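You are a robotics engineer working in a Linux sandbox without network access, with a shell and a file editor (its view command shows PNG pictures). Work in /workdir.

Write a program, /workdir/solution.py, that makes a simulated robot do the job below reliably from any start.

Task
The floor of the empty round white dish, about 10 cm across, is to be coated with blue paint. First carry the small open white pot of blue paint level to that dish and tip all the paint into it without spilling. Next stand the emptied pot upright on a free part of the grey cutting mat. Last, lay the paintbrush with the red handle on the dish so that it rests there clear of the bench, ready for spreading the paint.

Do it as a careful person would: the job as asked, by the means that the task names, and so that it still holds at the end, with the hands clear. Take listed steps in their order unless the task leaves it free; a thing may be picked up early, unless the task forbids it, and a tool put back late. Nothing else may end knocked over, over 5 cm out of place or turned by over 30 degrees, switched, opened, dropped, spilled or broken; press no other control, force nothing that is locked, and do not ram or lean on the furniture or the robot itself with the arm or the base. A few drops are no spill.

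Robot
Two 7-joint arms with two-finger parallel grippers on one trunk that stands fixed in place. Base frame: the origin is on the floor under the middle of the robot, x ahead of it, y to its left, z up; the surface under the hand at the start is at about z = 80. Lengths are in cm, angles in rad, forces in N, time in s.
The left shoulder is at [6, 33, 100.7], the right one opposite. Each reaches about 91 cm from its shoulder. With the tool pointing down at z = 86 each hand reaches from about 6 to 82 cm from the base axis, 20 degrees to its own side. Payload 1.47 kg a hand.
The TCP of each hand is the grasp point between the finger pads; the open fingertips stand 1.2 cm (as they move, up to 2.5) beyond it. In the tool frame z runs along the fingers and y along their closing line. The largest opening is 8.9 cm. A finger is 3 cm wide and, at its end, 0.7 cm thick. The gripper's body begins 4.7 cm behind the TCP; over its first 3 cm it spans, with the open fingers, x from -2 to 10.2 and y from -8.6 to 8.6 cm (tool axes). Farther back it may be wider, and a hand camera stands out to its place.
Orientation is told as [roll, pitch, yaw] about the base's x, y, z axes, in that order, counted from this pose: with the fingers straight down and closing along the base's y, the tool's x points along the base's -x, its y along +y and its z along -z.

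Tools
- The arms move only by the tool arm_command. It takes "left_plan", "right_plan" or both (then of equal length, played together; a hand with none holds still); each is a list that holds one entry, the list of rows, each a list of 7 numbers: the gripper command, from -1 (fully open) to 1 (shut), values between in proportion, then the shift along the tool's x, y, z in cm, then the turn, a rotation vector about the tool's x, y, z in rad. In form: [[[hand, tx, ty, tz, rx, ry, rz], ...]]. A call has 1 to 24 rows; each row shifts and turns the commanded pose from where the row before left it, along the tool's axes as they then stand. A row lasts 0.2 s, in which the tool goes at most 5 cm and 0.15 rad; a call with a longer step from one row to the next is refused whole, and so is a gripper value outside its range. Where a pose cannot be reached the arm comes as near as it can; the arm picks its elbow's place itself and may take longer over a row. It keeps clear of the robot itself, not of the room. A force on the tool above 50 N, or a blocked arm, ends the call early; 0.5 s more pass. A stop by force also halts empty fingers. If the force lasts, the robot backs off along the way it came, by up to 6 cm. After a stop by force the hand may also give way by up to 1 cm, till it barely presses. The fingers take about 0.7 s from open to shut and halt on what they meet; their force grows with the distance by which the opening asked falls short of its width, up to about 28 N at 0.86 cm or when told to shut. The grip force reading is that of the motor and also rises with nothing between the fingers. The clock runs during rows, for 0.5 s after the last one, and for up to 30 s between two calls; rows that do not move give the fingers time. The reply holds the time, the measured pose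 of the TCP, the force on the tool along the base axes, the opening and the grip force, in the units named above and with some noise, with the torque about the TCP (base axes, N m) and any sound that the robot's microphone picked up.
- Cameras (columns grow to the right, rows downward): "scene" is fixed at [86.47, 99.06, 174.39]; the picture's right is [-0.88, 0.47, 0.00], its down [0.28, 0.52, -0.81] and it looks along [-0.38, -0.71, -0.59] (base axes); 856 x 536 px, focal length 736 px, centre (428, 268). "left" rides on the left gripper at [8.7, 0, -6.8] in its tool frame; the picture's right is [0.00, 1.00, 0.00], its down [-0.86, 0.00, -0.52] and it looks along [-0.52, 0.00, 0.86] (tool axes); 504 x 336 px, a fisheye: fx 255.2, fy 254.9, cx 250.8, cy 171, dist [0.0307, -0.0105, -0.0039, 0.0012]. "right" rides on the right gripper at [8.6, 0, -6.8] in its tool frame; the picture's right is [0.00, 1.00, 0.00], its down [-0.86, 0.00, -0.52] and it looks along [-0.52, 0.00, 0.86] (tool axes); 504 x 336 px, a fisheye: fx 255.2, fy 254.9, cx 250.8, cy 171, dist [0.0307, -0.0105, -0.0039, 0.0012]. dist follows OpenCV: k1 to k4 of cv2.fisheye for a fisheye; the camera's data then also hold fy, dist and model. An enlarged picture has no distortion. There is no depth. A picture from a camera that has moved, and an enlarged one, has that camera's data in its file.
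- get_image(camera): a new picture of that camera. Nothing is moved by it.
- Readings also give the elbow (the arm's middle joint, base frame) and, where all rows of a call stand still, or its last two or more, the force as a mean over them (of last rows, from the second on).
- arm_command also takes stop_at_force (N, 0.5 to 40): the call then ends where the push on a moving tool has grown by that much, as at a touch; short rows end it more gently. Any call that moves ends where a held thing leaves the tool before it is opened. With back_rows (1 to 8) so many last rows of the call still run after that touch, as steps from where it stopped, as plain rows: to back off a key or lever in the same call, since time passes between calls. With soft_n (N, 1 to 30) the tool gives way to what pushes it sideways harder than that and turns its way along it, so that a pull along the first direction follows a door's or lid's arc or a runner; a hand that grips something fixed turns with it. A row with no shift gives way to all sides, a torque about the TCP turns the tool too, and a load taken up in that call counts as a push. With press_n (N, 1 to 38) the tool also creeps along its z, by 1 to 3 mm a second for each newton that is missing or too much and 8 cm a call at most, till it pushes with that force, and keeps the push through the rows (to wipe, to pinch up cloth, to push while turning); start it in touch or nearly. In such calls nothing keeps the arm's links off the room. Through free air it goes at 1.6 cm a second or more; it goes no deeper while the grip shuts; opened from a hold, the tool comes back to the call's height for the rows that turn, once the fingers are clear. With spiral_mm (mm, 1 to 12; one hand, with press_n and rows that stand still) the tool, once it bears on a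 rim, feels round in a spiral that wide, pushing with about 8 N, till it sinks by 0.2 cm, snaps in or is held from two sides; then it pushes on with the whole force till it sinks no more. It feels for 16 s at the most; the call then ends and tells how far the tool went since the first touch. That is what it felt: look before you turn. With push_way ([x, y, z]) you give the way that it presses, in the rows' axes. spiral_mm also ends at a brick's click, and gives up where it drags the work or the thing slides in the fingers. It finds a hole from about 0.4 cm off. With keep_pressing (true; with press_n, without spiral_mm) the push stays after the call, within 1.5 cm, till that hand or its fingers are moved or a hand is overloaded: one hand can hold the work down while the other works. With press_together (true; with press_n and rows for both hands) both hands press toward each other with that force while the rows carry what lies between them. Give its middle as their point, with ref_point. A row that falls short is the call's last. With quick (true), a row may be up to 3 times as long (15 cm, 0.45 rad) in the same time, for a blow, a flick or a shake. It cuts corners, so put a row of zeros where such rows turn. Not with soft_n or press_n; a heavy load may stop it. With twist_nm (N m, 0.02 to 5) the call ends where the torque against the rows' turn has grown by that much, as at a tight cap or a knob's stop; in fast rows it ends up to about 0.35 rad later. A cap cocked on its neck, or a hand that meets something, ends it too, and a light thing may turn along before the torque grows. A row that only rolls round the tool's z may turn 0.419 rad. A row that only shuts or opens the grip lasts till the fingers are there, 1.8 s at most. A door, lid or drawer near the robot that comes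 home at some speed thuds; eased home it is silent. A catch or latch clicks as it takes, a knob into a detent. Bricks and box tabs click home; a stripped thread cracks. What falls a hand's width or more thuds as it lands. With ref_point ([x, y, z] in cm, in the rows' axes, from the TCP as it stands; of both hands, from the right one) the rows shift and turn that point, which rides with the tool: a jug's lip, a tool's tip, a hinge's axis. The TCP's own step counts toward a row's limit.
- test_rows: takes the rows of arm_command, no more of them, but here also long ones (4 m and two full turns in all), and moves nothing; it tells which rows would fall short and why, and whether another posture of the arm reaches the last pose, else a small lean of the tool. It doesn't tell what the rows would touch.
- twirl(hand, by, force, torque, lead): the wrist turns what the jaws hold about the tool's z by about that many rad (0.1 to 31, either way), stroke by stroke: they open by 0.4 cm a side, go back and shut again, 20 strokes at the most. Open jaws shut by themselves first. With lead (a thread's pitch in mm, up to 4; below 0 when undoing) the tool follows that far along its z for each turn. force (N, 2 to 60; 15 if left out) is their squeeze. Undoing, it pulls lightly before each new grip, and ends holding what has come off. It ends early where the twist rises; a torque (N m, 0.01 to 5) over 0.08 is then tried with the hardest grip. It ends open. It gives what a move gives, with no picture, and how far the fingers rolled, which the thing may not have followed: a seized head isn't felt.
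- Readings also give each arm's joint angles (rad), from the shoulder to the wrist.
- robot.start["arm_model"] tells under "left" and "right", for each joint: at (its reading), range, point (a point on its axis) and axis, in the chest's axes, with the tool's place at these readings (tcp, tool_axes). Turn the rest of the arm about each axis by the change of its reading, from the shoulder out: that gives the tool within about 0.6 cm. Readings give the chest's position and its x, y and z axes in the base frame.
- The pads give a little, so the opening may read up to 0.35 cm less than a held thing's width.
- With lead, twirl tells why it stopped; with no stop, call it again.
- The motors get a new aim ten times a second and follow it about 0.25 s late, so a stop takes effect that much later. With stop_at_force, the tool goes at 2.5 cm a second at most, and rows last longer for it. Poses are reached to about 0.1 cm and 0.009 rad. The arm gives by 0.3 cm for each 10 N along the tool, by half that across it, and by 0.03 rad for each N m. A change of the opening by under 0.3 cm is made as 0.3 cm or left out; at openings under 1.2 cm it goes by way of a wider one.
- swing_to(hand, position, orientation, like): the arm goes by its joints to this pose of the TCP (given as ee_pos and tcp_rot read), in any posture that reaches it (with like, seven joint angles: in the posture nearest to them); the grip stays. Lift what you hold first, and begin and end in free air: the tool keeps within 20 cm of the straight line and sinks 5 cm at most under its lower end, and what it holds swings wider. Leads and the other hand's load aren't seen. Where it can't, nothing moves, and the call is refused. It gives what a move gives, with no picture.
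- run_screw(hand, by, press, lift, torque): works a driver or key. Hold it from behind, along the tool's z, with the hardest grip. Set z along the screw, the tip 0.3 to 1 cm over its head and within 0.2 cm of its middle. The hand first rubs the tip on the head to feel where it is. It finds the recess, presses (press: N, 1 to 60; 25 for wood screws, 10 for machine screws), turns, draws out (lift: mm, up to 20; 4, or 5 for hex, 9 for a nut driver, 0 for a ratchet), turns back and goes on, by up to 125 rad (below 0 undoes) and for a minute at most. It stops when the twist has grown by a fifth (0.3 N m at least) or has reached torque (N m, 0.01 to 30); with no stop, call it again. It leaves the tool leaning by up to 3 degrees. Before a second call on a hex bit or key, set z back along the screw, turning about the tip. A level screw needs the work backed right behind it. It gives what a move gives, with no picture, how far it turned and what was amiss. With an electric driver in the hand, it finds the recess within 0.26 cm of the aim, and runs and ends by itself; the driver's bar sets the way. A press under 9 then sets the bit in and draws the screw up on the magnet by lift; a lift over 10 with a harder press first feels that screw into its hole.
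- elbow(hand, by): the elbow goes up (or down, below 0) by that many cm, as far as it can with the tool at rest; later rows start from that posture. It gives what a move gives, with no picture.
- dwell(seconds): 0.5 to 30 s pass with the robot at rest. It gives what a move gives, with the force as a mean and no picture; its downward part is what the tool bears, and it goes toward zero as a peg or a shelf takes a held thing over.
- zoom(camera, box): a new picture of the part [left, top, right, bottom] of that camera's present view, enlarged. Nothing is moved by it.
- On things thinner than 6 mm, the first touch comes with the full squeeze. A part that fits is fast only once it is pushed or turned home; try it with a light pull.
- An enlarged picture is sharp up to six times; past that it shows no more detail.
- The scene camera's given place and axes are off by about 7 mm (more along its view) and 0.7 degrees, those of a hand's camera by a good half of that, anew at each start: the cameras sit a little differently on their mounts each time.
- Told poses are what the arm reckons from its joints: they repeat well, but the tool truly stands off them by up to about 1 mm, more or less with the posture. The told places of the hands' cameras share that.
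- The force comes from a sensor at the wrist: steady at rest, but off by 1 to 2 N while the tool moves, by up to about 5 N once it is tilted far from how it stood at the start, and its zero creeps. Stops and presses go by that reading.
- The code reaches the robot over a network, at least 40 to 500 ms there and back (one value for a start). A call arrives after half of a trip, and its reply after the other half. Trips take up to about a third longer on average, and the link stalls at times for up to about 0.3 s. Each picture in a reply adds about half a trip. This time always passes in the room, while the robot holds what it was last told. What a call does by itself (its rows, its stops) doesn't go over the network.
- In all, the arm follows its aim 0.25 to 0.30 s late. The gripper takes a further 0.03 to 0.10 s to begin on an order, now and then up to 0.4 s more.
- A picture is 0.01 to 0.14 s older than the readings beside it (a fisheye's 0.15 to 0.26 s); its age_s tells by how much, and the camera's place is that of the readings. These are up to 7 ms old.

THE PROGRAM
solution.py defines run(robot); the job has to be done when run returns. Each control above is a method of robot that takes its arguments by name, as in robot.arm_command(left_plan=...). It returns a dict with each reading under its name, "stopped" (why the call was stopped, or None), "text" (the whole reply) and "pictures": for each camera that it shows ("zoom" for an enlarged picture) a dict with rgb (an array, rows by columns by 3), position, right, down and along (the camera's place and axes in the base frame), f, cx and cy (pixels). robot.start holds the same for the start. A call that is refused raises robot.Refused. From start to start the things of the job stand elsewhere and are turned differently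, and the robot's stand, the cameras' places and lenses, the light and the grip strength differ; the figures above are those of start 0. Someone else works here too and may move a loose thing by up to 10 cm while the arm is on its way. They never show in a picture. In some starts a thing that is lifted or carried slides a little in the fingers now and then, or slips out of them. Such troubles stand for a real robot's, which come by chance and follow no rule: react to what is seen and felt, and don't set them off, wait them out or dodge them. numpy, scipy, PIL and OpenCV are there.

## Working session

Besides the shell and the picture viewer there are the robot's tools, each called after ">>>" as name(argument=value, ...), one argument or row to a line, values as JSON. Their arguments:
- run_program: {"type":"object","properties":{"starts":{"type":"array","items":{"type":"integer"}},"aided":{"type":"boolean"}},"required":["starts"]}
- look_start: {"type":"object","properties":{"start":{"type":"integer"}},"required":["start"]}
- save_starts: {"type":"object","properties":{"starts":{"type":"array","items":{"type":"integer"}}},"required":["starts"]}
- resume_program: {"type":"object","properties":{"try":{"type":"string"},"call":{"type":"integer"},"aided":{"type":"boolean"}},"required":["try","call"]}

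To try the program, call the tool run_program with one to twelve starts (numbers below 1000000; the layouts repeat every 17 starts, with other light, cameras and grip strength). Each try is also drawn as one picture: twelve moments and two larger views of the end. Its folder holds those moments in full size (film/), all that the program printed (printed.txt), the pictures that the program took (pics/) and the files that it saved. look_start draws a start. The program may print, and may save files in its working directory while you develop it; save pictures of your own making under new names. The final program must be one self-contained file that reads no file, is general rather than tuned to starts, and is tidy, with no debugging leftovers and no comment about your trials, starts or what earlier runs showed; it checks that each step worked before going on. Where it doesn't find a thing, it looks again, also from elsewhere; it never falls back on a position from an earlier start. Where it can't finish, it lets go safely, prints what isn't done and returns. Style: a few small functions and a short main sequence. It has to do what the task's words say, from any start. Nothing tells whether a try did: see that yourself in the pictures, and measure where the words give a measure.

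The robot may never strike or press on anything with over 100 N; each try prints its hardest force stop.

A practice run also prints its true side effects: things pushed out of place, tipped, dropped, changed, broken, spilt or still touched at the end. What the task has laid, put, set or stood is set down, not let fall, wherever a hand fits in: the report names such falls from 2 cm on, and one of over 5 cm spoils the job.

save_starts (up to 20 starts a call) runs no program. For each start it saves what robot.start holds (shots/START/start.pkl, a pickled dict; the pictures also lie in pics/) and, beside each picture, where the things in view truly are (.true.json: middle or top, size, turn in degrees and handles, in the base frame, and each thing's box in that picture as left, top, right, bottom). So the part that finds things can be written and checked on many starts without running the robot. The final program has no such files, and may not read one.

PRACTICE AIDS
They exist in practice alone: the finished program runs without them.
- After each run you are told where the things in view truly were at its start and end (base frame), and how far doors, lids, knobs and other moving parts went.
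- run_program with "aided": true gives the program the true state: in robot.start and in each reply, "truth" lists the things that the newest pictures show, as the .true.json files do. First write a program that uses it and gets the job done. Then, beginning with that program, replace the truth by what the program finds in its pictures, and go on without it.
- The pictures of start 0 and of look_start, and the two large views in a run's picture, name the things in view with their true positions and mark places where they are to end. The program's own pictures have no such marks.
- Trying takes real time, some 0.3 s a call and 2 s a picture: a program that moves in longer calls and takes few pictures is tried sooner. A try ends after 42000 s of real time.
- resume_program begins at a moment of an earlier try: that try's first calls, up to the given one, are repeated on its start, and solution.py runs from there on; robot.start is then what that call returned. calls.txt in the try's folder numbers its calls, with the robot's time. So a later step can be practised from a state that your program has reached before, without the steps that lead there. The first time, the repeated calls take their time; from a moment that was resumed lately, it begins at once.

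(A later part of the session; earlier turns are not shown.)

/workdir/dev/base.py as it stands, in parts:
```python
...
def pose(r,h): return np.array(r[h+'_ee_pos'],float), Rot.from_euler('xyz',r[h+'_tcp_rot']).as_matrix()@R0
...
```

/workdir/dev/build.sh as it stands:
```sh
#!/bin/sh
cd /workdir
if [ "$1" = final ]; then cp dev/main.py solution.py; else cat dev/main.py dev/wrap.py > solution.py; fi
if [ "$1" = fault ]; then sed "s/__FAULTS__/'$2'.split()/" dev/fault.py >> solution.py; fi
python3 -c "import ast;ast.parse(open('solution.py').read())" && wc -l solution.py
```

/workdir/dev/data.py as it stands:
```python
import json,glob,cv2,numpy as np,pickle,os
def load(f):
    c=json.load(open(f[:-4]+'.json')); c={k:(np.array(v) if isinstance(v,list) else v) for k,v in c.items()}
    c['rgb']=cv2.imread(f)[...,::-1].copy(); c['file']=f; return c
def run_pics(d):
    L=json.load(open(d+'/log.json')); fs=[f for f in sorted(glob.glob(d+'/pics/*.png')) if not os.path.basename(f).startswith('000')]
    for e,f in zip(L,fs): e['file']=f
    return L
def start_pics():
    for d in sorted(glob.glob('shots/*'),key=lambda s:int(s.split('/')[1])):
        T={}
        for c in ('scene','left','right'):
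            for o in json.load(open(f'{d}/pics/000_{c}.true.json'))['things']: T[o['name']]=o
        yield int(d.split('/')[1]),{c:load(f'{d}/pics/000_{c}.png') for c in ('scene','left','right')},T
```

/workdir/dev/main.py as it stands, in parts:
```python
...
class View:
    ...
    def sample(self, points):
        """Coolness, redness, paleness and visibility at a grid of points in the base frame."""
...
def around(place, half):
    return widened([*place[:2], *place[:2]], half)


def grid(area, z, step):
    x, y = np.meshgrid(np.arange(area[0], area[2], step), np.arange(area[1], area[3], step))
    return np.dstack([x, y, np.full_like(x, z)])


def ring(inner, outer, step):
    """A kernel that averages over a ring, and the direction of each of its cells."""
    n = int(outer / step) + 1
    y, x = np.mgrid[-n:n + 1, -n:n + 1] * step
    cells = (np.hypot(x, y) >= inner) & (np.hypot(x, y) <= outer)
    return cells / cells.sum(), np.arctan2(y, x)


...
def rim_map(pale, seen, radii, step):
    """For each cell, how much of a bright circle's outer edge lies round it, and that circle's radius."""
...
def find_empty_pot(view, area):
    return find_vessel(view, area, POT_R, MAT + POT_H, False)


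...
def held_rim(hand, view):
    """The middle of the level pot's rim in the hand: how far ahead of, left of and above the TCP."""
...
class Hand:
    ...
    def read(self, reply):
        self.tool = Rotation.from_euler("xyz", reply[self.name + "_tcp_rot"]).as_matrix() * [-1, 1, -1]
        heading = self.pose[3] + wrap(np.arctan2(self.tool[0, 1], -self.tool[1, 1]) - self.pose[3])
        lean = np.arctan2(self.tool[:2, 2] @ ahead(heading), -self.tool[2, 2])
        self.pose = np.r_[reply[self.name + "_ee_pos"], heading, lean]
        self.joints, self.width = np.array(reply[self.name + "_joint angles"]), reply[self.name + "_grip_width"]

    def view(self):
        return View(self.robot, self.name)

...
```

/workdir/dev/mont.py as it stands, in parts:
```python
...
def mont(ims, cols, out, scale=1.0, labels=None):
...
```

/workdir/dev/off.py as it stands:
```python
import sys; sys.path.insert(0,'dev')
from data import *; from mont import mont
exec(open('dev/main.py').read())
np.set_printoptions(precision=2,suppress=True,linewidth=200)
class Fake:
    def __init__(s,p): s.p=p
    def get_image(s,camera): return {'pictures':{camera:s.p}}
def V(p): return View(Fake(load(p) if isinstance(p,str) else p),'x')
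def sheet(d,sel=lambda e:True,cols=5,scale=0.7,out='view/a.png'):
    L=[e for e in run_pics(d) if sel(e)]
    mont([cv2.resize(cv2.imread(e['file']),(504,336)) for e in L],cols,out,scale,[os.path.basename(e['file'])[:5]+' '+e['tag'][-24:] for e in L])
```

View /workdir/runs/013_start102/film.png

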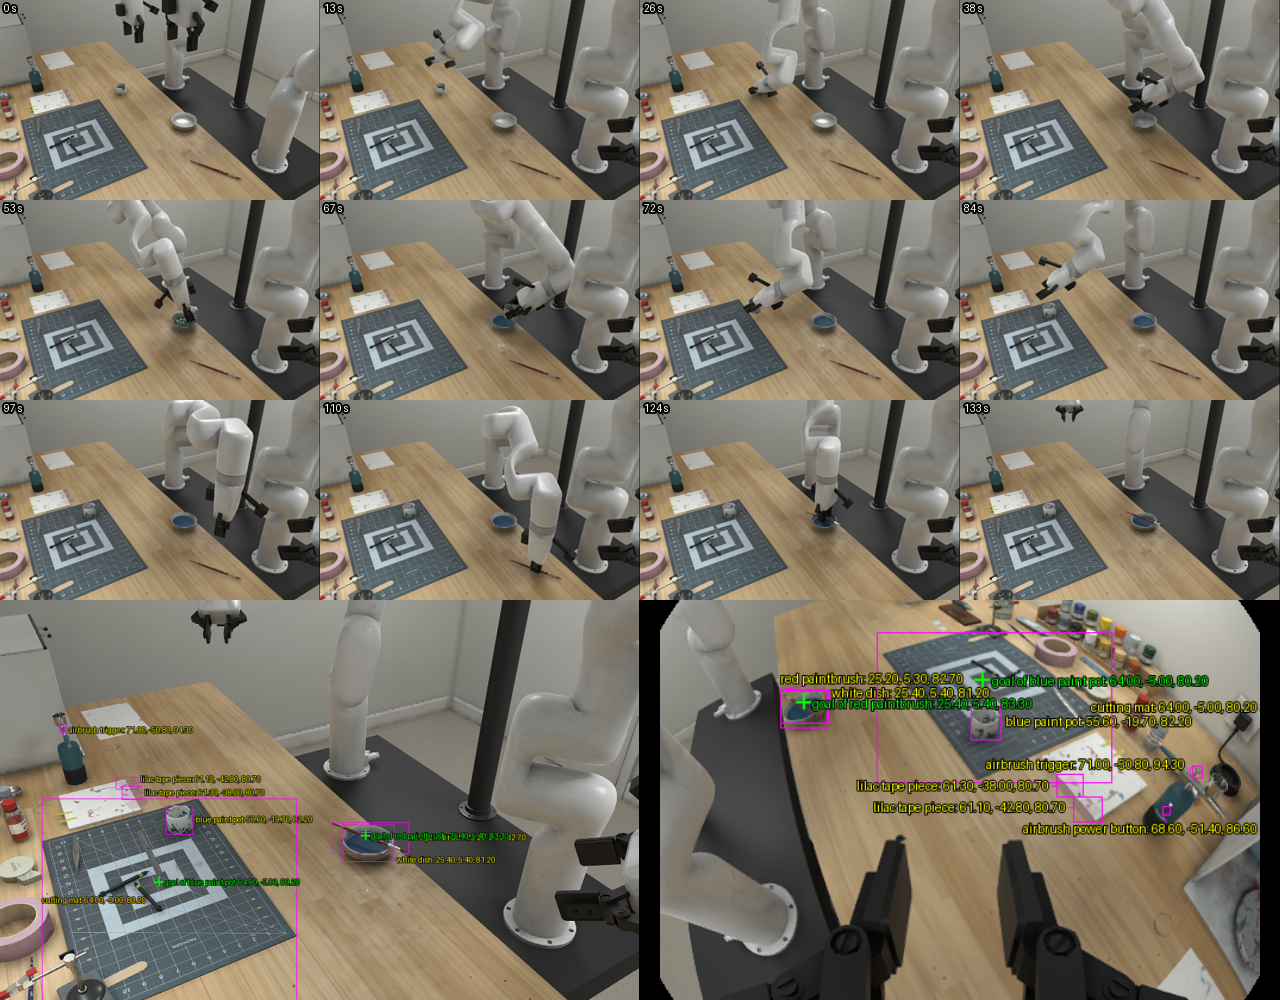

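```bash
cd /workdir; ls runs/013_start102 runs/013_start102/film runs/013_start102/pics | head -70
```

```text
runs/013_start102:
calls.txt
film
film.png
pics
printed.txt
solution.py

runs/013_start102/film:
00_0s.png
01_13s.png
02_26s.png
03_38s.png
04_53s.png
05_67s.png
06_72s.png
07_84s.png
08_97s.png
09_110s.png
10_124s.png
11_133s.png

runs/013_start102/pics:
000_left.json
000_left.png
000_right.json
000_right.png
000_scene.json
000_scene.png
001_right.json
001_right.png
002_left.json
002_left.png
012_right.json
012_right.png
016_right.json
016_right.png
019_right.json
019_right.png
024_right.json
024_right.png
027_right.json
027_right.png
032_right.json
032_right.png
043_right.json
043_right.png
047_right.json
047_right.png
056_right.json
056_right.png
057_right.json
057_right.png
058_left.json
058_left.png
066_right.json
066_right.png
070_right.json
070_right.png
072_right.json
072_right.png
082_right.json
082_right.png
090_right.json
090_right.png
```

```bash
cd /workdir; dev/build.sh fault "dropempty dropbrush"
```

```text
729 solution.py
```

>>> run_program(
  starts=[20,24,6,7,8,9,11,12],
  aided=true,
)

```text
start 20: the program ran to its end; ended at 288 s after 161 calls; force stops 0; side effects: none; picture: runs/014_start20/film.png
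truly, at the start (base frame, cm): blue paint pot middle [34.7, -3.3, 82.0], turned 68.0 degrees; white dish middle [36.6, 13.3, 81.2], turned 26.0 degrees; cutting mat top [74.0, 5.0, 80.2], turned -90.0 degrees; red paintbrush middle [42.5, 29.2, 80.3], turned 116.0 degrees
truly, at the end (base frame, cm): blue paint pot middle [66.5, -13.1, 82.2], turned 114.0 degrees; white dish middle [36.5, 13.5, 81.2], turned 21.0 degrees; cutting mat top [74.0, 5.0, 80.2], turned -90.0 degrees; red paintbrush middle [36.6, 13.5, 82.7], turned 100.0 degrees
truly, parts that move: tweezers leg turns from 4 (shut) to 0 (open) degrees: 4.2 at the start, 4.2 to 4.2 on the way, 4.2 at the end; holder arm turns from -100 (shut) to 100 (open) degrees: 0 at the start, 0 to 0 on the way, 0 at the end
  held pot 29.1 pour_paint/carry_to_dish/carry_to_dish [-0.7 -0.   0.4] 0
  FAULT dropempty [50.7  8.9 87.1 -1.6  1. ]
stand_pot: the thing slipped out of the fingers
stand_pot: the thing is not where it was seen
stand_pot: the thing is not where it was seen
  held pot 169.2 stand_pot [-1.  -0.   2.9] 0
  FAULT dropbrush [37.1 16.  86.7  1.6 -0. ]
lay_brush: the thing slipped out of the fingers
  MOVED red paintbrush 229.7 survey/survey [42.5, 29.2, 80.3] [38.0, 18.8, 82.5] 78
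  held ush 267.8 lay_brush [0.4 0.  2.6] 96
Done.

start 24: the program ran to its end; ended at 245 s after 127 calls; force stops 0; side effects: none; picture: runs/014_start24/film.png
truly, at the start (base frame, cm): blue paint pot middle [44.7, -19.7, 82.0], turned -166.0 degrees; white dish middle [32.1, -15.8, 81.2], turned -46.0 degrees; cutting mat top [69.0, -5.0, 80.2], turned -90.0 degrees; red paintbrush middle [45.7, 14.6, 80.3], turned 52.0 degrees
truly, at the end (base frame, cm): blue paint pot middle [60.5, -21.1, 82.2], turned 157.0 degrees; white dish middle [32.4, -17.1, 81.2], turned -41.0 degrees; cutting mat top [69.0, -5.0, 80.2], turned -90.0 degrees; red paintbrush middle [32.6, -17.1, 82.7], turned 18.0 degrees
truly, parts that move: tweezers leg turns from 4 (shut) to 0 (open) degrees: 4.2 at the start, 4.2 to 4.2 on the way, 4.2 at the end; airbrush trigger slides from 0 (shut) to 4 (open) mm: -0 at the start, -0 to -0 on the way, -0 at the end; airbrush power button slides from 0 (shut) to 2 (open) mm: -0 at the start, -0 to -0 on the way, -0 at the end; holder arm turns from -100 (shut) to 100 (open) degrees: 0 at the start, 0 to 0 on the way, 0 at the end
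  held pot 30.4 pour_paint/carry_to_dish/carry_to_dish [-0.3 -0.   1.2] 0
  held pot 37.8 pour_paint/carry_to_dish/carry_to_dish [-1.6  0.   2.2] 4
  MOVED white dish 66.5 pour_paint [32.1, -15.8, 81.2] [32.4, -17.2, 81.2] 0
  FAULT dropempty [ 54.8 -32.   87.    1.    1. ]
stand_pot: the thing slipped out of the fingers
  held pot 122.0 stand_pot [-0.9  0.   0.1] 1
  FAULT dropbrush [35.4 -8.6 86.7  0.4  0. ]
lay_brush: the thing slipped out of the fingers
  MOVED red paintbrush 191.2 survey/survey [45.7, 14.6, 80.3] [35.3, -8.7, 80.3] 1
  held ush 222.4 lay_brush [-0.1  0.   2.1] 1
Done.

start 6: the program ran to its end; ended at 245 s after 126 calls; force stops 0; side effects: none; picture: runs/014_start6/film.png
truly, at the start (base frame, cm): blue paint pot middle [30.4, -25.1, 82.0], turned -98.0 degrees; white dish middle [40.6, 2.9, 81.2], turned -80.0 degrees; cutting mat top [69.0, -5.0, 80.2], turned -90.0 degrees; red paintbrush middle [51.5, 16.6, 80.3], turned -91.0 degrees
truly, at the end (base frame, cm): blue paint pot middle [61.3, -21.3, 82.2], turned -71.0 degrees; white dish middle [40.6, 2.9, 81.2], turned -80.0 degrees; cutting mat top [69.0, -5.0, 80.2], turned -90.0 degrees; red paintbrush middle [40.7, 3.5, 82.8], turned -106.0 degrees
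truly, parts that move: tweezers leg turns from 4 (shut) to 0 (open) degrees: 4.2 at the start, 4.2 to 4.2 on the way, 4.2 at the end; holder arm turns from -100 (shut) to 100 (open) degrees: 0 at the start, 0 to 0 on the way, 0 at the end; holder clip turns from 0 (shut) to 26 (open) degrees: -0 at the start, -0 to -0 on the way, -0 at the end
  held pot 30.3 pour_paint/carry_to_dish/carry_to_dish [-0.6 -0.   0.6] 0
  FAULT dropempty [60.1 -8.1 86.9 -1.6  1. ]
stand_pot: the thing slipped out of the fingers
  held pot 123.0 stand_pot [-1.2 -0.  -0.3] 0
  FAULT dropbrush [42.8  5.8 86.7  1.3  0. ]
lay_brush: the thing slipped out of the fingers
  MOVED red paintbrush 190.3 survey/survey [51.5, 16.6, 80.3] [47.6, 9.3, 80.3] 179
  held ush 220.7 lay_brush [ 0.7 -0.   2.1] 179
Done.

start 7: the program ran to its end; ended at 220 s after 123 calls; force stops 0; side effects: none; picture: runs/014_start7/film.png
truly, at the start (base frame, cm): blue paint pot middle [44.7, -19.7, 82.0], turned -166.0 degrees; white dish middle [32.1, -15.8, 81.2], turned -46.0 degrees; cutting mat top [69.0, -5.0, 80.2], turned -90.0 degrees; red paintbrush middle [45.7, 14.6, 80.3], turned 52.0 degrees
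truly, at the end (base frame, cm): blue paint pot middle [60.6, -20.9, 82.2], turned 167.0 degrees; white dish middle [32.4, -15.6, 81.2], turned -40.0 degrees; cutting mat top [69.0, -5.0, 80.2], turned -90.0 degrees; red paintbrush middle [32.3, -15.1, 82.8], turned 17.0 degrees
truly, parts that move: tweezers leg turns from 4 (shut) to 0 (open) degrees: 4.2 at the start, 4.2 to 4.2 on the way, 4.2 at the end; airbrush trigger slides from 0 (shut) to 4 (open) mm: -0 at the start, -0 to -0 on the way, -0 at the end; airbrush power button slides from 0 (shut) to 2 (open) mm: -0 at the start, -0 to -0 on the way, -0 at the end; holder arm turns from -100 (shut) to 100 (open) degrees: 0 at the start, 0 to 0 on the way, 0 at the end
  held pot 25.7 pour_paint/carry_to_dish/carry_to_dish [-0.6 -0.1  0.6] 0
  FAULT dropempty [ 52.6 -30.4  87.    1.1   1. ]
stand_pot: the thing slipped out of the fingers
  held pot 105.5 stand_pot [-1.   0.   0.3] 0
  FAULT dropbrush [ 32.7 -15.5  86.6  -2.9  -0. ]
lay_brush: the thing slipped out of the fingers
  MOVED red paintbrush 170.7 survey/survey [45.7, 14.6, 80.3] [33.3, -12.8, 82.8] 89
  held ush 198.6 lay_brush [-2.7 -0.1  2.2] 90
Done.

start 8: the program ran to its end; ended at 237 s after 127 calls; force stops 0; side effects: none; picture: runs/014_start8/film.png
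truly, at the start (base frame, cm): blue paint pot middle [29.4, -31.7, 82.0], turned -155.0 degrees; white dish middle [27.9, -9.0, 81.2], turned -112.0 degrees; cutting mat top [64.0, 0.0, 80.2], turned -90.0 degrees; red paintbrush middle [34.3, 41.3, 80.3], turned -145.0 degrees
truly, at the end (base frame, cm): blue paint pot middle [56.4, -16.7, 82.2], turned -164.0 degrees; white dish middle [27.9, -9.0, 81.2], turned -112.0 degrees; cutting mat top [64.0, 0.0, 80.2], turned -90.0 degrees; red paintbrush middle [28.6, -9.0, 82.8], turned 149.0 degrees; airbrush trigger middle [71.0, -45.8, 94.3], slid to -0.0 (shut 0.0, open 0.4); lilac tape piece middle [61.1, -37.8, 80.7], its own corners [[58.9, -36.1, 81.3], [59.0, -39.7, 81.3], [63.5, -39.5, 80.6], [63.3, -35.9, 80.6]], 100% lying open
truly, parts that move: mixer power button slides from 0 (shut) to 2 (open) mm: -0 at the start, -0 to -0 on the way, -0 at the end; airbrush trigger slides from 0 (shut) to 4 (open) mm: -0 at the start, -0 to -0 on the way, -0 at the end; tweezers leg turns from 4 (shut) to 0 (open) degrees: 4.2 at the start, 4.2 to 4.2 on the way, 4.2 at the end; airbrush power button slides from 0 (shut) to 2 (open) mm: -0 at the start, -0 to -0 on the way, -0 at the end
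  held pot 28.8 pour_paint/carry_to_dish/carry_to_dish [-0.7 -0.   0.4] 0
  FAULT dropempty [ 51.6 -27.6  86.9   1.4   1. ]
stand_pot: the thing slipped out of the fingers
  held pot 116.0 stand_pot [-0.7 -0.   0.8] 0
  FAULT dropbrush [29.9  5.7 86.7 -0.4  0. ]
lay_brush: the thing slipped out of the fingers
  MOVED red paintbrush 185.1 survey/survey [34.3, 41.3, 80.3] [30.7, 9.8, 80.3] 1
  held ush 215.7 lay_brush [ 0.6 -0.1  2.2] 1
Done.

start 9: the program ran to its end; ended at 196 s after 127 calls; force stops 0; side effects: none; picture: runs/014_start9/film.png
truly, at the start (base frame, cm): blue paint pot middle [29.4, -10.1, 82.0], turned -129.0 degrees; white dish middle [42.9, -6.8, 81.2], turned 120.0 degrees; cutting mat top [69.0, 5.0, 80.2], turned -90.0 degrees; red paintbrush middle [47.7, 25.5, 80.3], turned -98.0 degrees
truly, at the end (base frame, cm): blue paint pot middle [61.7, -10.2, 82.2], turned -109.0 degrees; white dish middle [42.9, -6.8, 81.2], turned 120.0 degrees; cutting mat top [69.0, 5.0, 80.2], turned -90.0 degrees; red paintbrush middle [43.3, -6.9, 82.8], turned -132.0 degrees
truly, parts that move: tweezers leg turns from 4 (shut) to 0 (open) degrees: 4.2 at the start, 4.2 to 4.2 on the way, 4.2 at the end; holder arm turns from -100 (shut) to 100 (open) degrees: 0 at the start, 0 to 0 on the way, 0 at the end; holder clip turns from 0 (shut) to 26 (open) degrees: -0 at the start, -0 to -0 on the way, -0 at the end
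  held pot 24.6 pour_paint/carry_to_dish/carry_to_dish [-0.9 -0.   0.2] 0
  FAULT dropempty [55.8 -0.4 87.  -1.6  1. ]
stand_pot: the thing slipped out of the fingers
  held pot 99.3 stand_pot [-0.3  0.   2.9] 4
  FAULT dropbrush [44.4  2.4 86.7 -2.2 -0. ]
lay_brush: the thing slipped out of the fingers
  MOVED red paintbrush 154.1 survey/survey [47.7, 25.5, 80.3] [43.7, 7.3, 80.3] 135
  held ush 179.2 lay_brush [-0.5 -0.   2.2] 136
Done.

start 11: the program ran to its end; ended at 226 s after 124 calls; force stops 0; side effects: none; picture: runs/014_start11/film.png
truly, at the start (base frame, cm): blue paint pot middle [48.5, -36.9, 82.0], turned 161.0 degrees; white dish middle [32.1, -14.8, 81.2], turned 20.0 degrees; cutting mat top [69.0, 0.0, 80.2], turned -90.0 degrees; red paintbrush middle [45.3, 1.7, 80.3], turned 97.0 degrees; steel rule middle [68.5, -10.0, 80.2], turned -90.0 degrees; model torpedo middle [72.2, 3.2, 80.6], turned -77.0 degrees; model torpedo middle [75.0, -2.3, 80.6], turned -165.0 degrees
truly, at the end (base frame, cm): blue paint pot middle [61.4, -16.0, 82.2], turned -169.0 degrees; white dish middle [32.1, -14.8, 81.2], turned 20.0 degrees; cutting mat top [69.0, 0.0, 80.2], turned -90.0 degrees; red paintbrush middle [32.2, -15.4, 82.8], turned 90.0 degrees
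truly, parts that move: airbrush power button slides from 0 (shut) to 2 (open) mm: -0 at the start, -0 to -0 on the way, -0 at the end; airbrush trigger slides from 0 (shut) to 4 (open) mm: -0 at the start, -0 to -0 on the way, -0 at the end; tweezers leg turns from 4 (shut) to 0 (open) degrees: 4.2 at the start, 4.2 to 4.2 on the way, 4.2 at the end
  held pot 29.4 pour_paint/carry_to_dish/carry_to_dish [-0.8 -0.   0.2] 0
  held pot 41.0 pour_paint/carry_to_dish/carry_to_dish [-1.4 -0.   0.2] 6
  FAULT dropempty [ 51.1 -24.6  87.    0.9   1. ]
stand_pot: the thing slipped out of the fingers
  held pot 120.2 stand_pot [-0.7 -0.   0.6] 0
  FAULT dropbrush [ 35.4 -10.2  86.7  -1.7  -0. ]
lay_brush: the thing slipped out of the fingers
  MOVED red paintbrush 175.0 survey/survey [45.3, 1.7, 80.3] [38.4, -8.6, 80.3] 1
  held ush 205.2 lay_brush [0.6 0.  2.1] 1
Done.

start 12: the program ran to its end; ended at 278 s after 152 calls; force stops 0; side effects: none; picture: runs/014_start12/film.png
truly, at the start (base frame, cm): blue paint pot middle [31.7, 5.9, 82.0], turned -8.0 degrees; white dish middle [32.1, 21.7, 81.2], turned -155.0 degrees; cutting mat top [69.0, 5.0, 80.2], turned -90.0 degrees; red paintbrush middle [43.4, 47.7, 80.3], turned -103.0 degrees; mixer power button middle [72.3, 63.2, 84.2], slid to -0.0 (shut 0.0, open 0.2); mixer cup top [77.5, 65.0, 88.0], turned -90.0 degrees
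truly, at the end (base frame, cm): blue paint pot middle [61.2, -11.1, 82.2], turned 15.0 degrees; white dish middle [32.1, 21.7, 81.2], turned -154.0 degrees; cutting mat top [69.0, 5.0, 80.2], turned -90.0 degrees; red paintbrush middle [32.7, 21.9, 82.8], turned -142.0 degrees
truly, parts that move: mixer power button slides from 0 (shut) to 2 (open) mm: -0 at the start, -0 to -0 on the way, -0 at the end; tweezers leg turns from 4 (shut) to 0 (open) degrees: 4.2 at the start, 4.2 to 4.2 on the way, 4.2 at the end; holder arm turns from -100 (shut) to 100 (open) degrees: 0 at the start, 0 to 0 on the way, 0 at the end; holder clip turns from 0 (shut) to 26 (open) degrees: -0 at the start, -0 to -0 on the way, -0 at the end
  held pot 32.1 pour_paint/carry_to_dish/carry_to_dish [-0.8 -0.   0.2] 0
  held pot 41.2 pour_paint/carry_to_dish/carry_to_dish [-1.1  0.   0.3] 3
  FAULT dropempty [61.8  2.3 86.7 -1.7  1. ]
stand_pot: the thing slipped out of the fingers
  FAULT dropbrush [34.6 28.2 86.7  0.8  0. ]
lay_brush: the thing slipped out of the fingers
  MOVED red paintbrush 182.7 survey/survey [43.4, 47.7, 80.3] [36.0, 31.8, 81.5] 10
  MOVED red paintbrush 209.7 lay_brush [36.0, 31.8, 81.5] [37.2, 26.3, 84.4] 10
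  stop 214.3 put/touch stopped in row 6 (left hand): the held thing left the tool; the comman
lay_brush: the thing slipped out of the fingers
  MOVED red paintbrush 256.6 lay_brush [32.1, 21.6, 82.8] [36.0, 24.6, 85.6] 46
Done.
```

```bash
cd /workdir; cat > /tmp/a.py <<'E'
exec(open('dev/off.py').read())
L=run_pics('runs/014_start24')
class H: pass
for e in L:
    if 20<e['clock']<70:
      p=e['all'].get('blue paint pot'); h=e['hands'][e['cam']]
      print(os.path.basename(e['file']),e['clock'],e['tag'],p['centre'],p['tilt'],np.round(h[0],2),np.round(h[1],2),h[2])
      if 'carry' in e['tag'] or e['tag']=='pour_paint':
        hh=H(); hh.pose=np.r_[h[0],h[1][2]+np.pi,h[1][1]]
        try: r=held_rim(hh,V(e['file']))
        except Mishap as m: r=m
        lv=Rotation.from_euler("z", hh.pose[3]).as_matrix()
        print('     rim',r,'true centre',(np.array(p['centre'])-h[0])@lv)
ims=[cv2.resize(cv2.imread(e['file']),(756,504)) for e in L if 25<e['clock']<70]
ims+=[cv2.resize(cv2.imread(f),(756,504)) for f in sorted(glob.glob('runs/014_start24/film/*'))[2:4]]
mont(ims,3,'view/a.png',0.8,['']*len(ims))
E
python3 /tmp/a.py; sed -n 20,45p runs/014_start24/calls.txt; ls runs/014_start24/film
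```

```text
020_right.png 23.8 pour_paint/take_pot/home_in [44.7, -19.7, 82.0] 0 [ 44.7  -20.36  82.75] [ 0.01  0.96 -1.22] 8.89
025_right.png 30.4 pour_paint/carry_to_dish/carry_to_dish [44.5, -19.8, 82.0] 0 [ 44.81 -20.55  82.88] [ 0.    0.96 -1.22] 4.97
     rim [0.18 0.25 1.39] true centre [ 0.81  0.03 -0.88]
027_right.png 33.6 pour_paint/carry_to_dish/carry_to_dish [44.5, -19.7, 86.1] 0 [ 44.79 -20.53  87.04] [ 0.    0.96 -1.22] 4.97
     rim [0.18 0.25 1.39] true centre [ 0.88 -0.01 -0.94]
031_right.png 37.8 pour_paint/carry_to_dish/carry_to_dish [33.2, -17.3, 84.4] 4 [ 33.65 -18.02  86.99] [-0.    0.96 -1.01] 5.0
     rim [0.56 0.14 1.2 ] true centre [ 0.85 -0.   -2.59]
042_right.png 66.5 pour_paint [33.1, -18.0, 84.6] 4 [ 33.51 -18.71  87.31] [ 0.    0.96 -1.01] 4.93
     rim [0.45 0.22 0.57] true centre [ 0.82 -0.03 -2.71]
20 30.7 s get_image
21 33.6 s arm_command
22 33.9 s get_image
23 34.5 s test_rows
24 37.8 s arm_command
25 38.1 s get_image
26 39.9 s arm_command
27 45.6 s arm_command
28 51.3 s arm_command
29 57.0 s arm_command
30 60.8 s dwell
31 66.5 s arm_command
32 66.8 s get_image
33 67.3 s test_rows
34 73.0 s arm_command
35 74.3 s arm_command
36 76.7 s arm_command
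37 79.2 s arm_command
38 81.1 s arm_command
39 81.4 s get_image
40 81.9 s get_image
41 86.1 s arm_command
42 88.9 s swing_to
43 90.5 s arm_command
44 95.5 s swing_to
45 97.0 s arm_command
00_0s.png
01_16s.png
02_30s.png
03_51s.png
04_73s.png
05_95s.png
06_110s.png
07_131s.png
08_163s.png
09_195s.png
10_217s.png
11_245s.png
```

View /workdir/view/a.png

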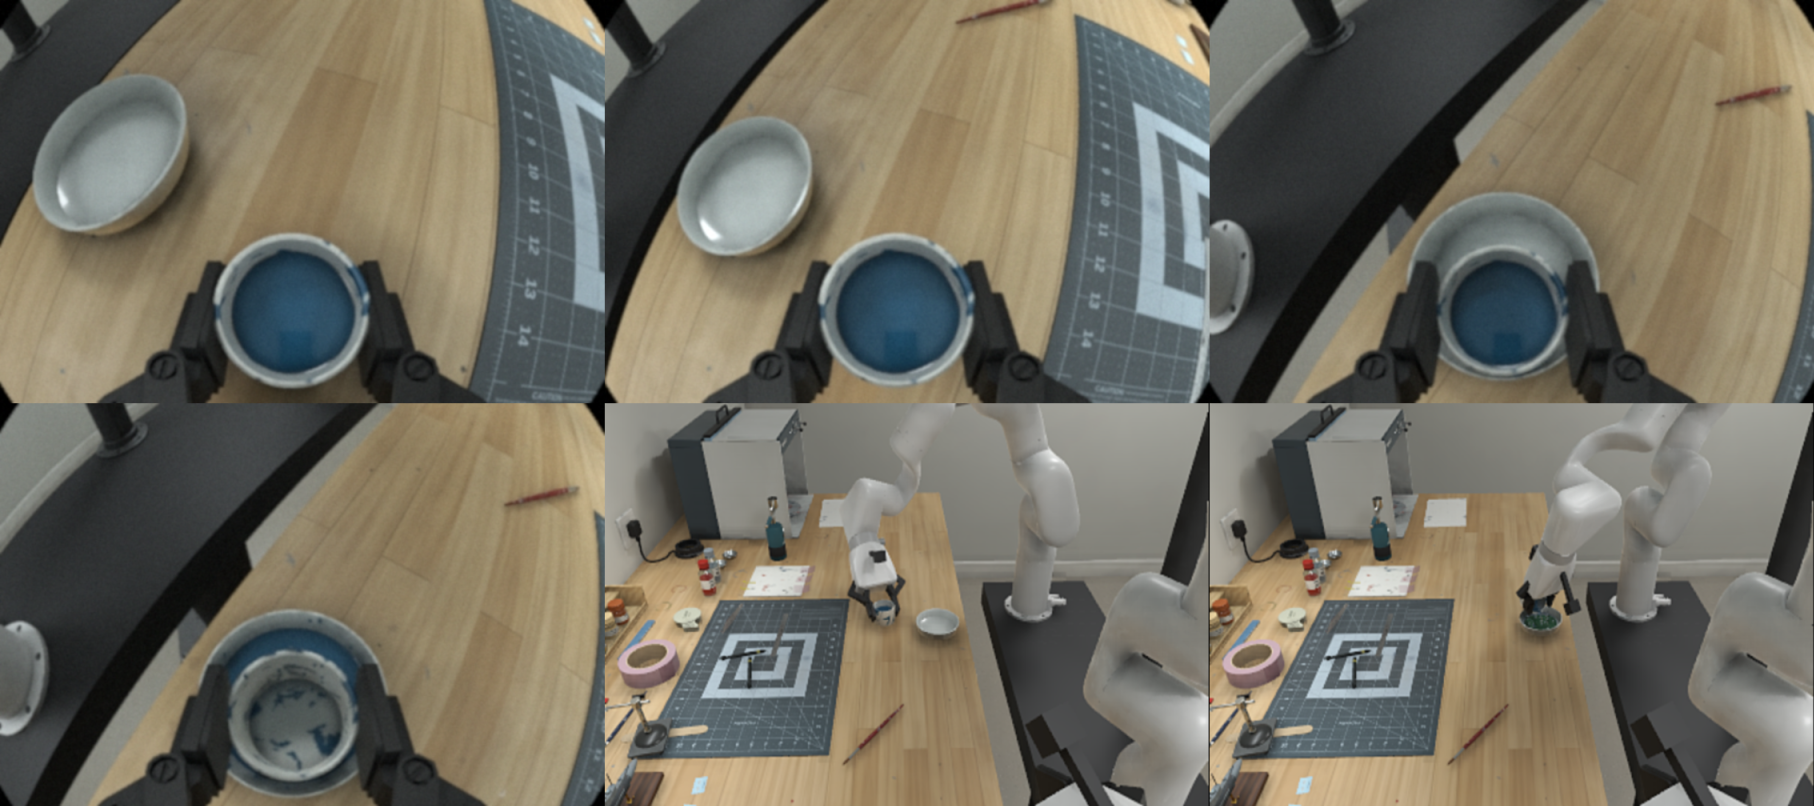

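```bash
cd /workdir; cat > /tmp/a.py <<'E'
exec(open('dev/off.py').read())
class H: pass
PAINT_R=2.2
def m_edge(hand,view):
    flat, level = grid(around((0, 0), 5.2), 0, 0.06), Rotation.from_euler("z", hand.pose[3]).as_matrix()
    points = hand.pose[:3] + flat @ level.T
    cool, _, _, seen = view.sample(points)
    score, radius = rim_map(cool, seen, np.arange(1.6, 2.6, 0.025), 0.06)
    score[np.linalg.norm(flat, axis=2) > 2.4] = 0
    best = np.unravel_index(score.argmax(), score.shape)
    return (view.eye + (points[best] - view.eye) * PAINT_R / radius[best] - hand.pose[:3]) @ level, score.max()
def m_area(hand,view,step=0.04):
    level = Rotation.from_euler("z", hand.pose[3]).as_matrix()
    points = hand.pose[:3] + grid((-3,-2.6,4.5,2.6), 0, step) @ level.T
    cool, _, _, seen = view.sample(points)
    paint = cv2.morphologyEx(np.uint8(seen & (cool > 0.75)), cv2.MORPH_OPEN, np.uint8(ring(0, 0.5, step)[0] > 0))
    if not paint.any(): return np.zeros(3),0
    hull=cv2.fillConvexPoly(np.zeros_like(paint),cv2.convexHull(cv2.findNonZero(paint)),1)
    radius=np.sqrt(hull.sum()/np.pi)*step
    return (view.eye + (points[hull>0].mean(0) - view.eye) * PAINT_R / radius - hand.pose[:3]) @ level, paint.sum()/hull.sum()
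E={k:[] for k in 'rea'}
for d in sorted(glob.glob('runs/0*')):
  if not os.path.exists(d+'/log.json') or d<'runs/009': continue
  L=run_pics(d); ref=None; prev=''
  for e in L:
    if e['tag'].endswith('carry_to_dish') and 'blue paint pot' in e['truth']:
      p=e['truth']['blue paint pot']; h=e['hands'][e['cam']]
      hh=H(); hh.pose=np.r_[h[0],h[1][2]+np.pi,h[1][1]]; v=V(e['file'])
      try: r=held_rim(hh,v)
      except Mishap as m: r=np.full(3,9.)
      t=(np.array(p['centre'])-h[0])@Rotation.from_euler("z", hh.pose[3]).as_matrix()
      (a,sa),(g,sg)=m_area(hh,v),m_edge(hh,v)
      if not prev.endswith('carry_to_dish'): ref=(t,r,g,a); print(d[5:],'seated',t,'edge',g,round(sg,2),'area',a,round(sa,2))
      else:
        dt=t-ref[0]
        for k,x,x0 in zip('rea',(r,g,a),ref[1:]): E[k].append(x-x0-dt)
        if np.abs(dt).max()>0.3 or np.abs(E['e'][-1]).max()>0.3 or np.abs(E['a'][-1]).max()>0.3: print('    ',os.path.basename(e['file']),'slide',dt,p['tilt'],'err rim',E['r'][-1],'edge',E['e'][-1],round(sg,2),'area',E['a'][-1],round(sa,2))
    prev=e['tag']
for k in E: print(k,len(E[k]),np.std(E[k],0),np.abs(E[k]).max(0))
E
python3 /tmp/a.py > /tmp/o.txt; grep -v seated /tmp/o.txt; grep seated /tmp/o.txt | awk 'NR%4==0'
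```

```text
     103_right.png slide [-0.23 -0.04 -0.34] 3 err rim [ 0.01  0.03 -0.07] edge [ 0.01  0.03 -0.34] 0.91 area [-0.04  0.03 -0.33] 0.99
     124_left.png slide [ 0.07 -0.01  0.  ] 0 err rim [-0.01  0.07  0.  ] edge [-0.06  0.01 -0.13] 0.85 area [-0.1  -0.01 -0.37] 0.98
     027_left.png slide [ 0.07  0.02 -1.33] 0 err rim [-0.08 -0.22  0.37] edge [ 0.06  0.03 -0.01] 0.89 area [-0.04  0.09 -0.45] 0.96
     027_left.png slide [ 0.12  0.04 -2.11] 0 err rim [ 8.77  9.25 10.32] edge [ 0.   -0.04 -0.19] 0.88 area [-0.16  0.39 -2.54] 0.91
     068_left.png slide [-0.21  0.01 -0.29] 3 err rim [-0.1  -0.01  0.07] edge [-0.1  -0.08  0.01] 0.89 area [-0.16 -0.15  0.35] 0.99
     086_left.png slide [-0.02  0.01 -1.19] 0 err rim [ 0.09  0.13 -0.09] edge [ 0.02  0.01 -0.09] 0.89 area [ 0.   -0.   -0.21] 0.99
     032_right.png slide [-0.34 -0.01 -0.51] 6 err rim [-0.08  0.05 -0.14] edge [-0.02  0.05 -0.19] 0.9 area [ 0.    0.04 -0.15] 0.99
     031_left.png slide [-0.13 -0.06 -0.36] 3 err rim [ 0.18 -0.06  1.21] edge [-0.03 -0.05 -0.16] 0.9 area [-0.1  -0.03 -0.23] 0.99
     031_right.png slide [ 0.04 -0.04 -1.71] 4 err rim [ 0.34 -0.08  1.52] edge [-0.04  0.08 -0.09] 0.9 area [-0.02  0.07 -0.02] 0.99
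r 69 [1.05 1.11 1.27] [ 8.77  9.25 10.32]
e 69 [0.06 0.05 0.09] [0.15 0.14 0.34]
a 69 [0.06 0.07 0.32] [0.16 0.39 2.54]
010_start13 seated [-0.17  0.08 -0.86] edge [-0.03  0.08 -0.13] 0.91 area [-0.04  0.07 -0.05] 0.99
010_start15 seated [-0.36  0.01 -0.82] edge [ 0.07  0.15 -0.95] 0.89 area [ 0.01  0.15 -0.99] 0.98
011_start10 seated [-0.01  0.02 -0.75] edge [-0.06 -0.15  0.36] 0.89 area [-0.06 -0.14  0.49] 0.99
011_start4 seated [-0.22 -0.01 -0.75] edge [ 0.03  0.02 -0.26] 0.88 area [-0.04  0.05 -0.29] 0.98
011_start6 seated [ 0.15 -0.03 -0.84] edge [ 0.08  0.26 -0.  ] 0.88 area [0.07 0.24 0.1 ] 0.99
012_start20 seated [-0.09  0.07 -0.87] edge [ 0.13  0.47 -0.8 ] 0.9 area [ 0.09  0.48 -0.72] 0.99
012_start26 seated [-0.13  0.02 -0.8 ] edge [ 0.11 -0.23 -0.52] 0.89 area [ 0.14 -0.13 -0.85] 0.95
012_start4 seated [-0.47  0.05 -0.78] edge [-0.01 -0.11 -0.53] 0.89 area [-0.04 -0.09 -0.4 ] 0.99
014_start20 seated [-0.08  0.04 -0.82] edge [ 0.12  0.48 -0.8 ] 0.9 area [ 0.11  0.49 -0.7 ] 0.99
014_start8 seated [-0.09  0.01 -0.8 ] edge [-0.08  0.4  -0.53] 0.91 area [-0.06  0.39 -0.41] 0.99
```

```bash
cd /workdir; cat > /tmp/a.py <<'E'
exec(open('dev/off.py').read())
L=run_pics('runs/014_start20')
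for e in L:
    if 'stand_pot/take_pot' in e['tag']:
        p=np.array(e['all']['blue paint pot']['centre']); v=V(e['file'])
        s,pl=find_empty_pot(v,around(p,12)); s2,pl2=find_empty_pot(v,around(p,1.5))
        print(os.path.basename(e['file']),p,np.round(e['hands'][e['cam']][0],1),np.round(e['hands'][e['cam']][1],2),round(s,2),pl-p[:2],round(s2,2),pl2-p[:2])
A=[e for e in L if 'stand_pot/take_pot' in e['tag']][:5]
L=run_pics('runs/014_start12')
B=[e for e in L if e['clock']>180 and 'red paintbrush' in e['truth'] and e['cam']=='left']
for e in B: print(os.path.basename(e['file']),e['clock'],e['tag'],e['truth']['red paintbrush']['centre'],e['truth']['red paintbrush']['tilt'],e['truth']['red paintbrush']['yaw'],np.round(e['hands'][e['cam']][0],1),np.round(e['hands'][e['cam']][1],2),e['hands'][e['cam']][2])
mont([cv2.imread(e['file']) for e in A+B],5,'view/a.png',0.75,[os.path.basename(e['file'])[:5]+' '+e['tag'][-24:] for e in A+B])
E
python3 /tmp/a.py
```

```text
064_right.png [46.7 10.2 82. ] [47.3 10.1 98.9] [-0.    0.   -1.81] 0.12 [0.   0.12] 0.12 [0.   0.12]
067_right.png [46.7 10.2 82. ] [46.7 10.3 89.8] [ 0.   -0.   -1.82] 0.06 [0.12 0.38] 0.06 [0.12 0.38]
071_right.png [46.7 10.2 82. ] [46.8 10.7 84.9] [-0.    0.   -1.81] 0.03 [-5.62  5.25] -0.17 [0.12 0.88]
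084_right.png [46.7 10.2 82. ] [46.8 10.2 98.9] [ 0.    0.   -1.81] 0.1 [0.12 0.25] 0.1 [0.12 0.25]
088_right.png [46.7 10.2 82. ] [46.8 10.3 89.9] [ 0.  -0.  -1.8] 0.04 [0.12 0.38] 0.04 [0.12 0.38]
091_right.png [46.7 10.2 82. ] [46.8 10.6 84.9] [-0.   0.  -1.8] 0.03 [-5.75  5.25] -0.19 [0.12 0.88]
104_right.png [46.7 10.2 82. ] [46.7 10.2 98.9] [ 0.    0.   -1.81] 0.1 [0.   0.25] 0.1 [0.   0.25]
107_right.png [46.7 10.2 82. ] [46.7 10.4 89.9] [ 0.   -0.   -1.81] 0.06 [0.12 0.38] 0.06 [0.12 0.38]
111_right.png [46.7 10.2 82. ] [46.8 10.6 84.8] [ 0.   -0.   -1.81] 0.04 [-5.62  5.38] -0.17 [0.12 0.88]
121_left.png 182.7 survey/survey [36.0, 31.8, 81.5] 10 -132.0 [ 34.6  28.2 100. ] [-0.    0.   -2.38] 2.99
128_left.png 189.8 lay_brush/take_brush/home_in [36.0, 31.8, 81.5] 10 -132.0 [35.4 31.6 98.5] [ 0.   -0.   -2.31] 3.51
131_left.png 193.6 lay_brush/take_brush/home_in [36.0, 31.8, 81.5] 10 -132.0 [35.4 31.4 90.5] [ 0.   0.  -2.3] 3.51
133_left.png 195.2 lay_brush/take_brush [36.0, 31.8, 81.5] 10 -132.0 [35.1 30.9 90.5] [ 0.   -0.   -2.29] 3.51
142_left.png 209.7 lay_brush [37.2, 26.3, 84.4] 10 -141.0 [32.3 22.3 88. ] [ 0.   -0.01 -2.45] 0.47
150_left.png 220.7 survey/survey [32.1, 21.6, 82.8] 45 -140.0 [ 27.1  17.9 100. ] [-0.   -0.   -2.45] 2.99
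```

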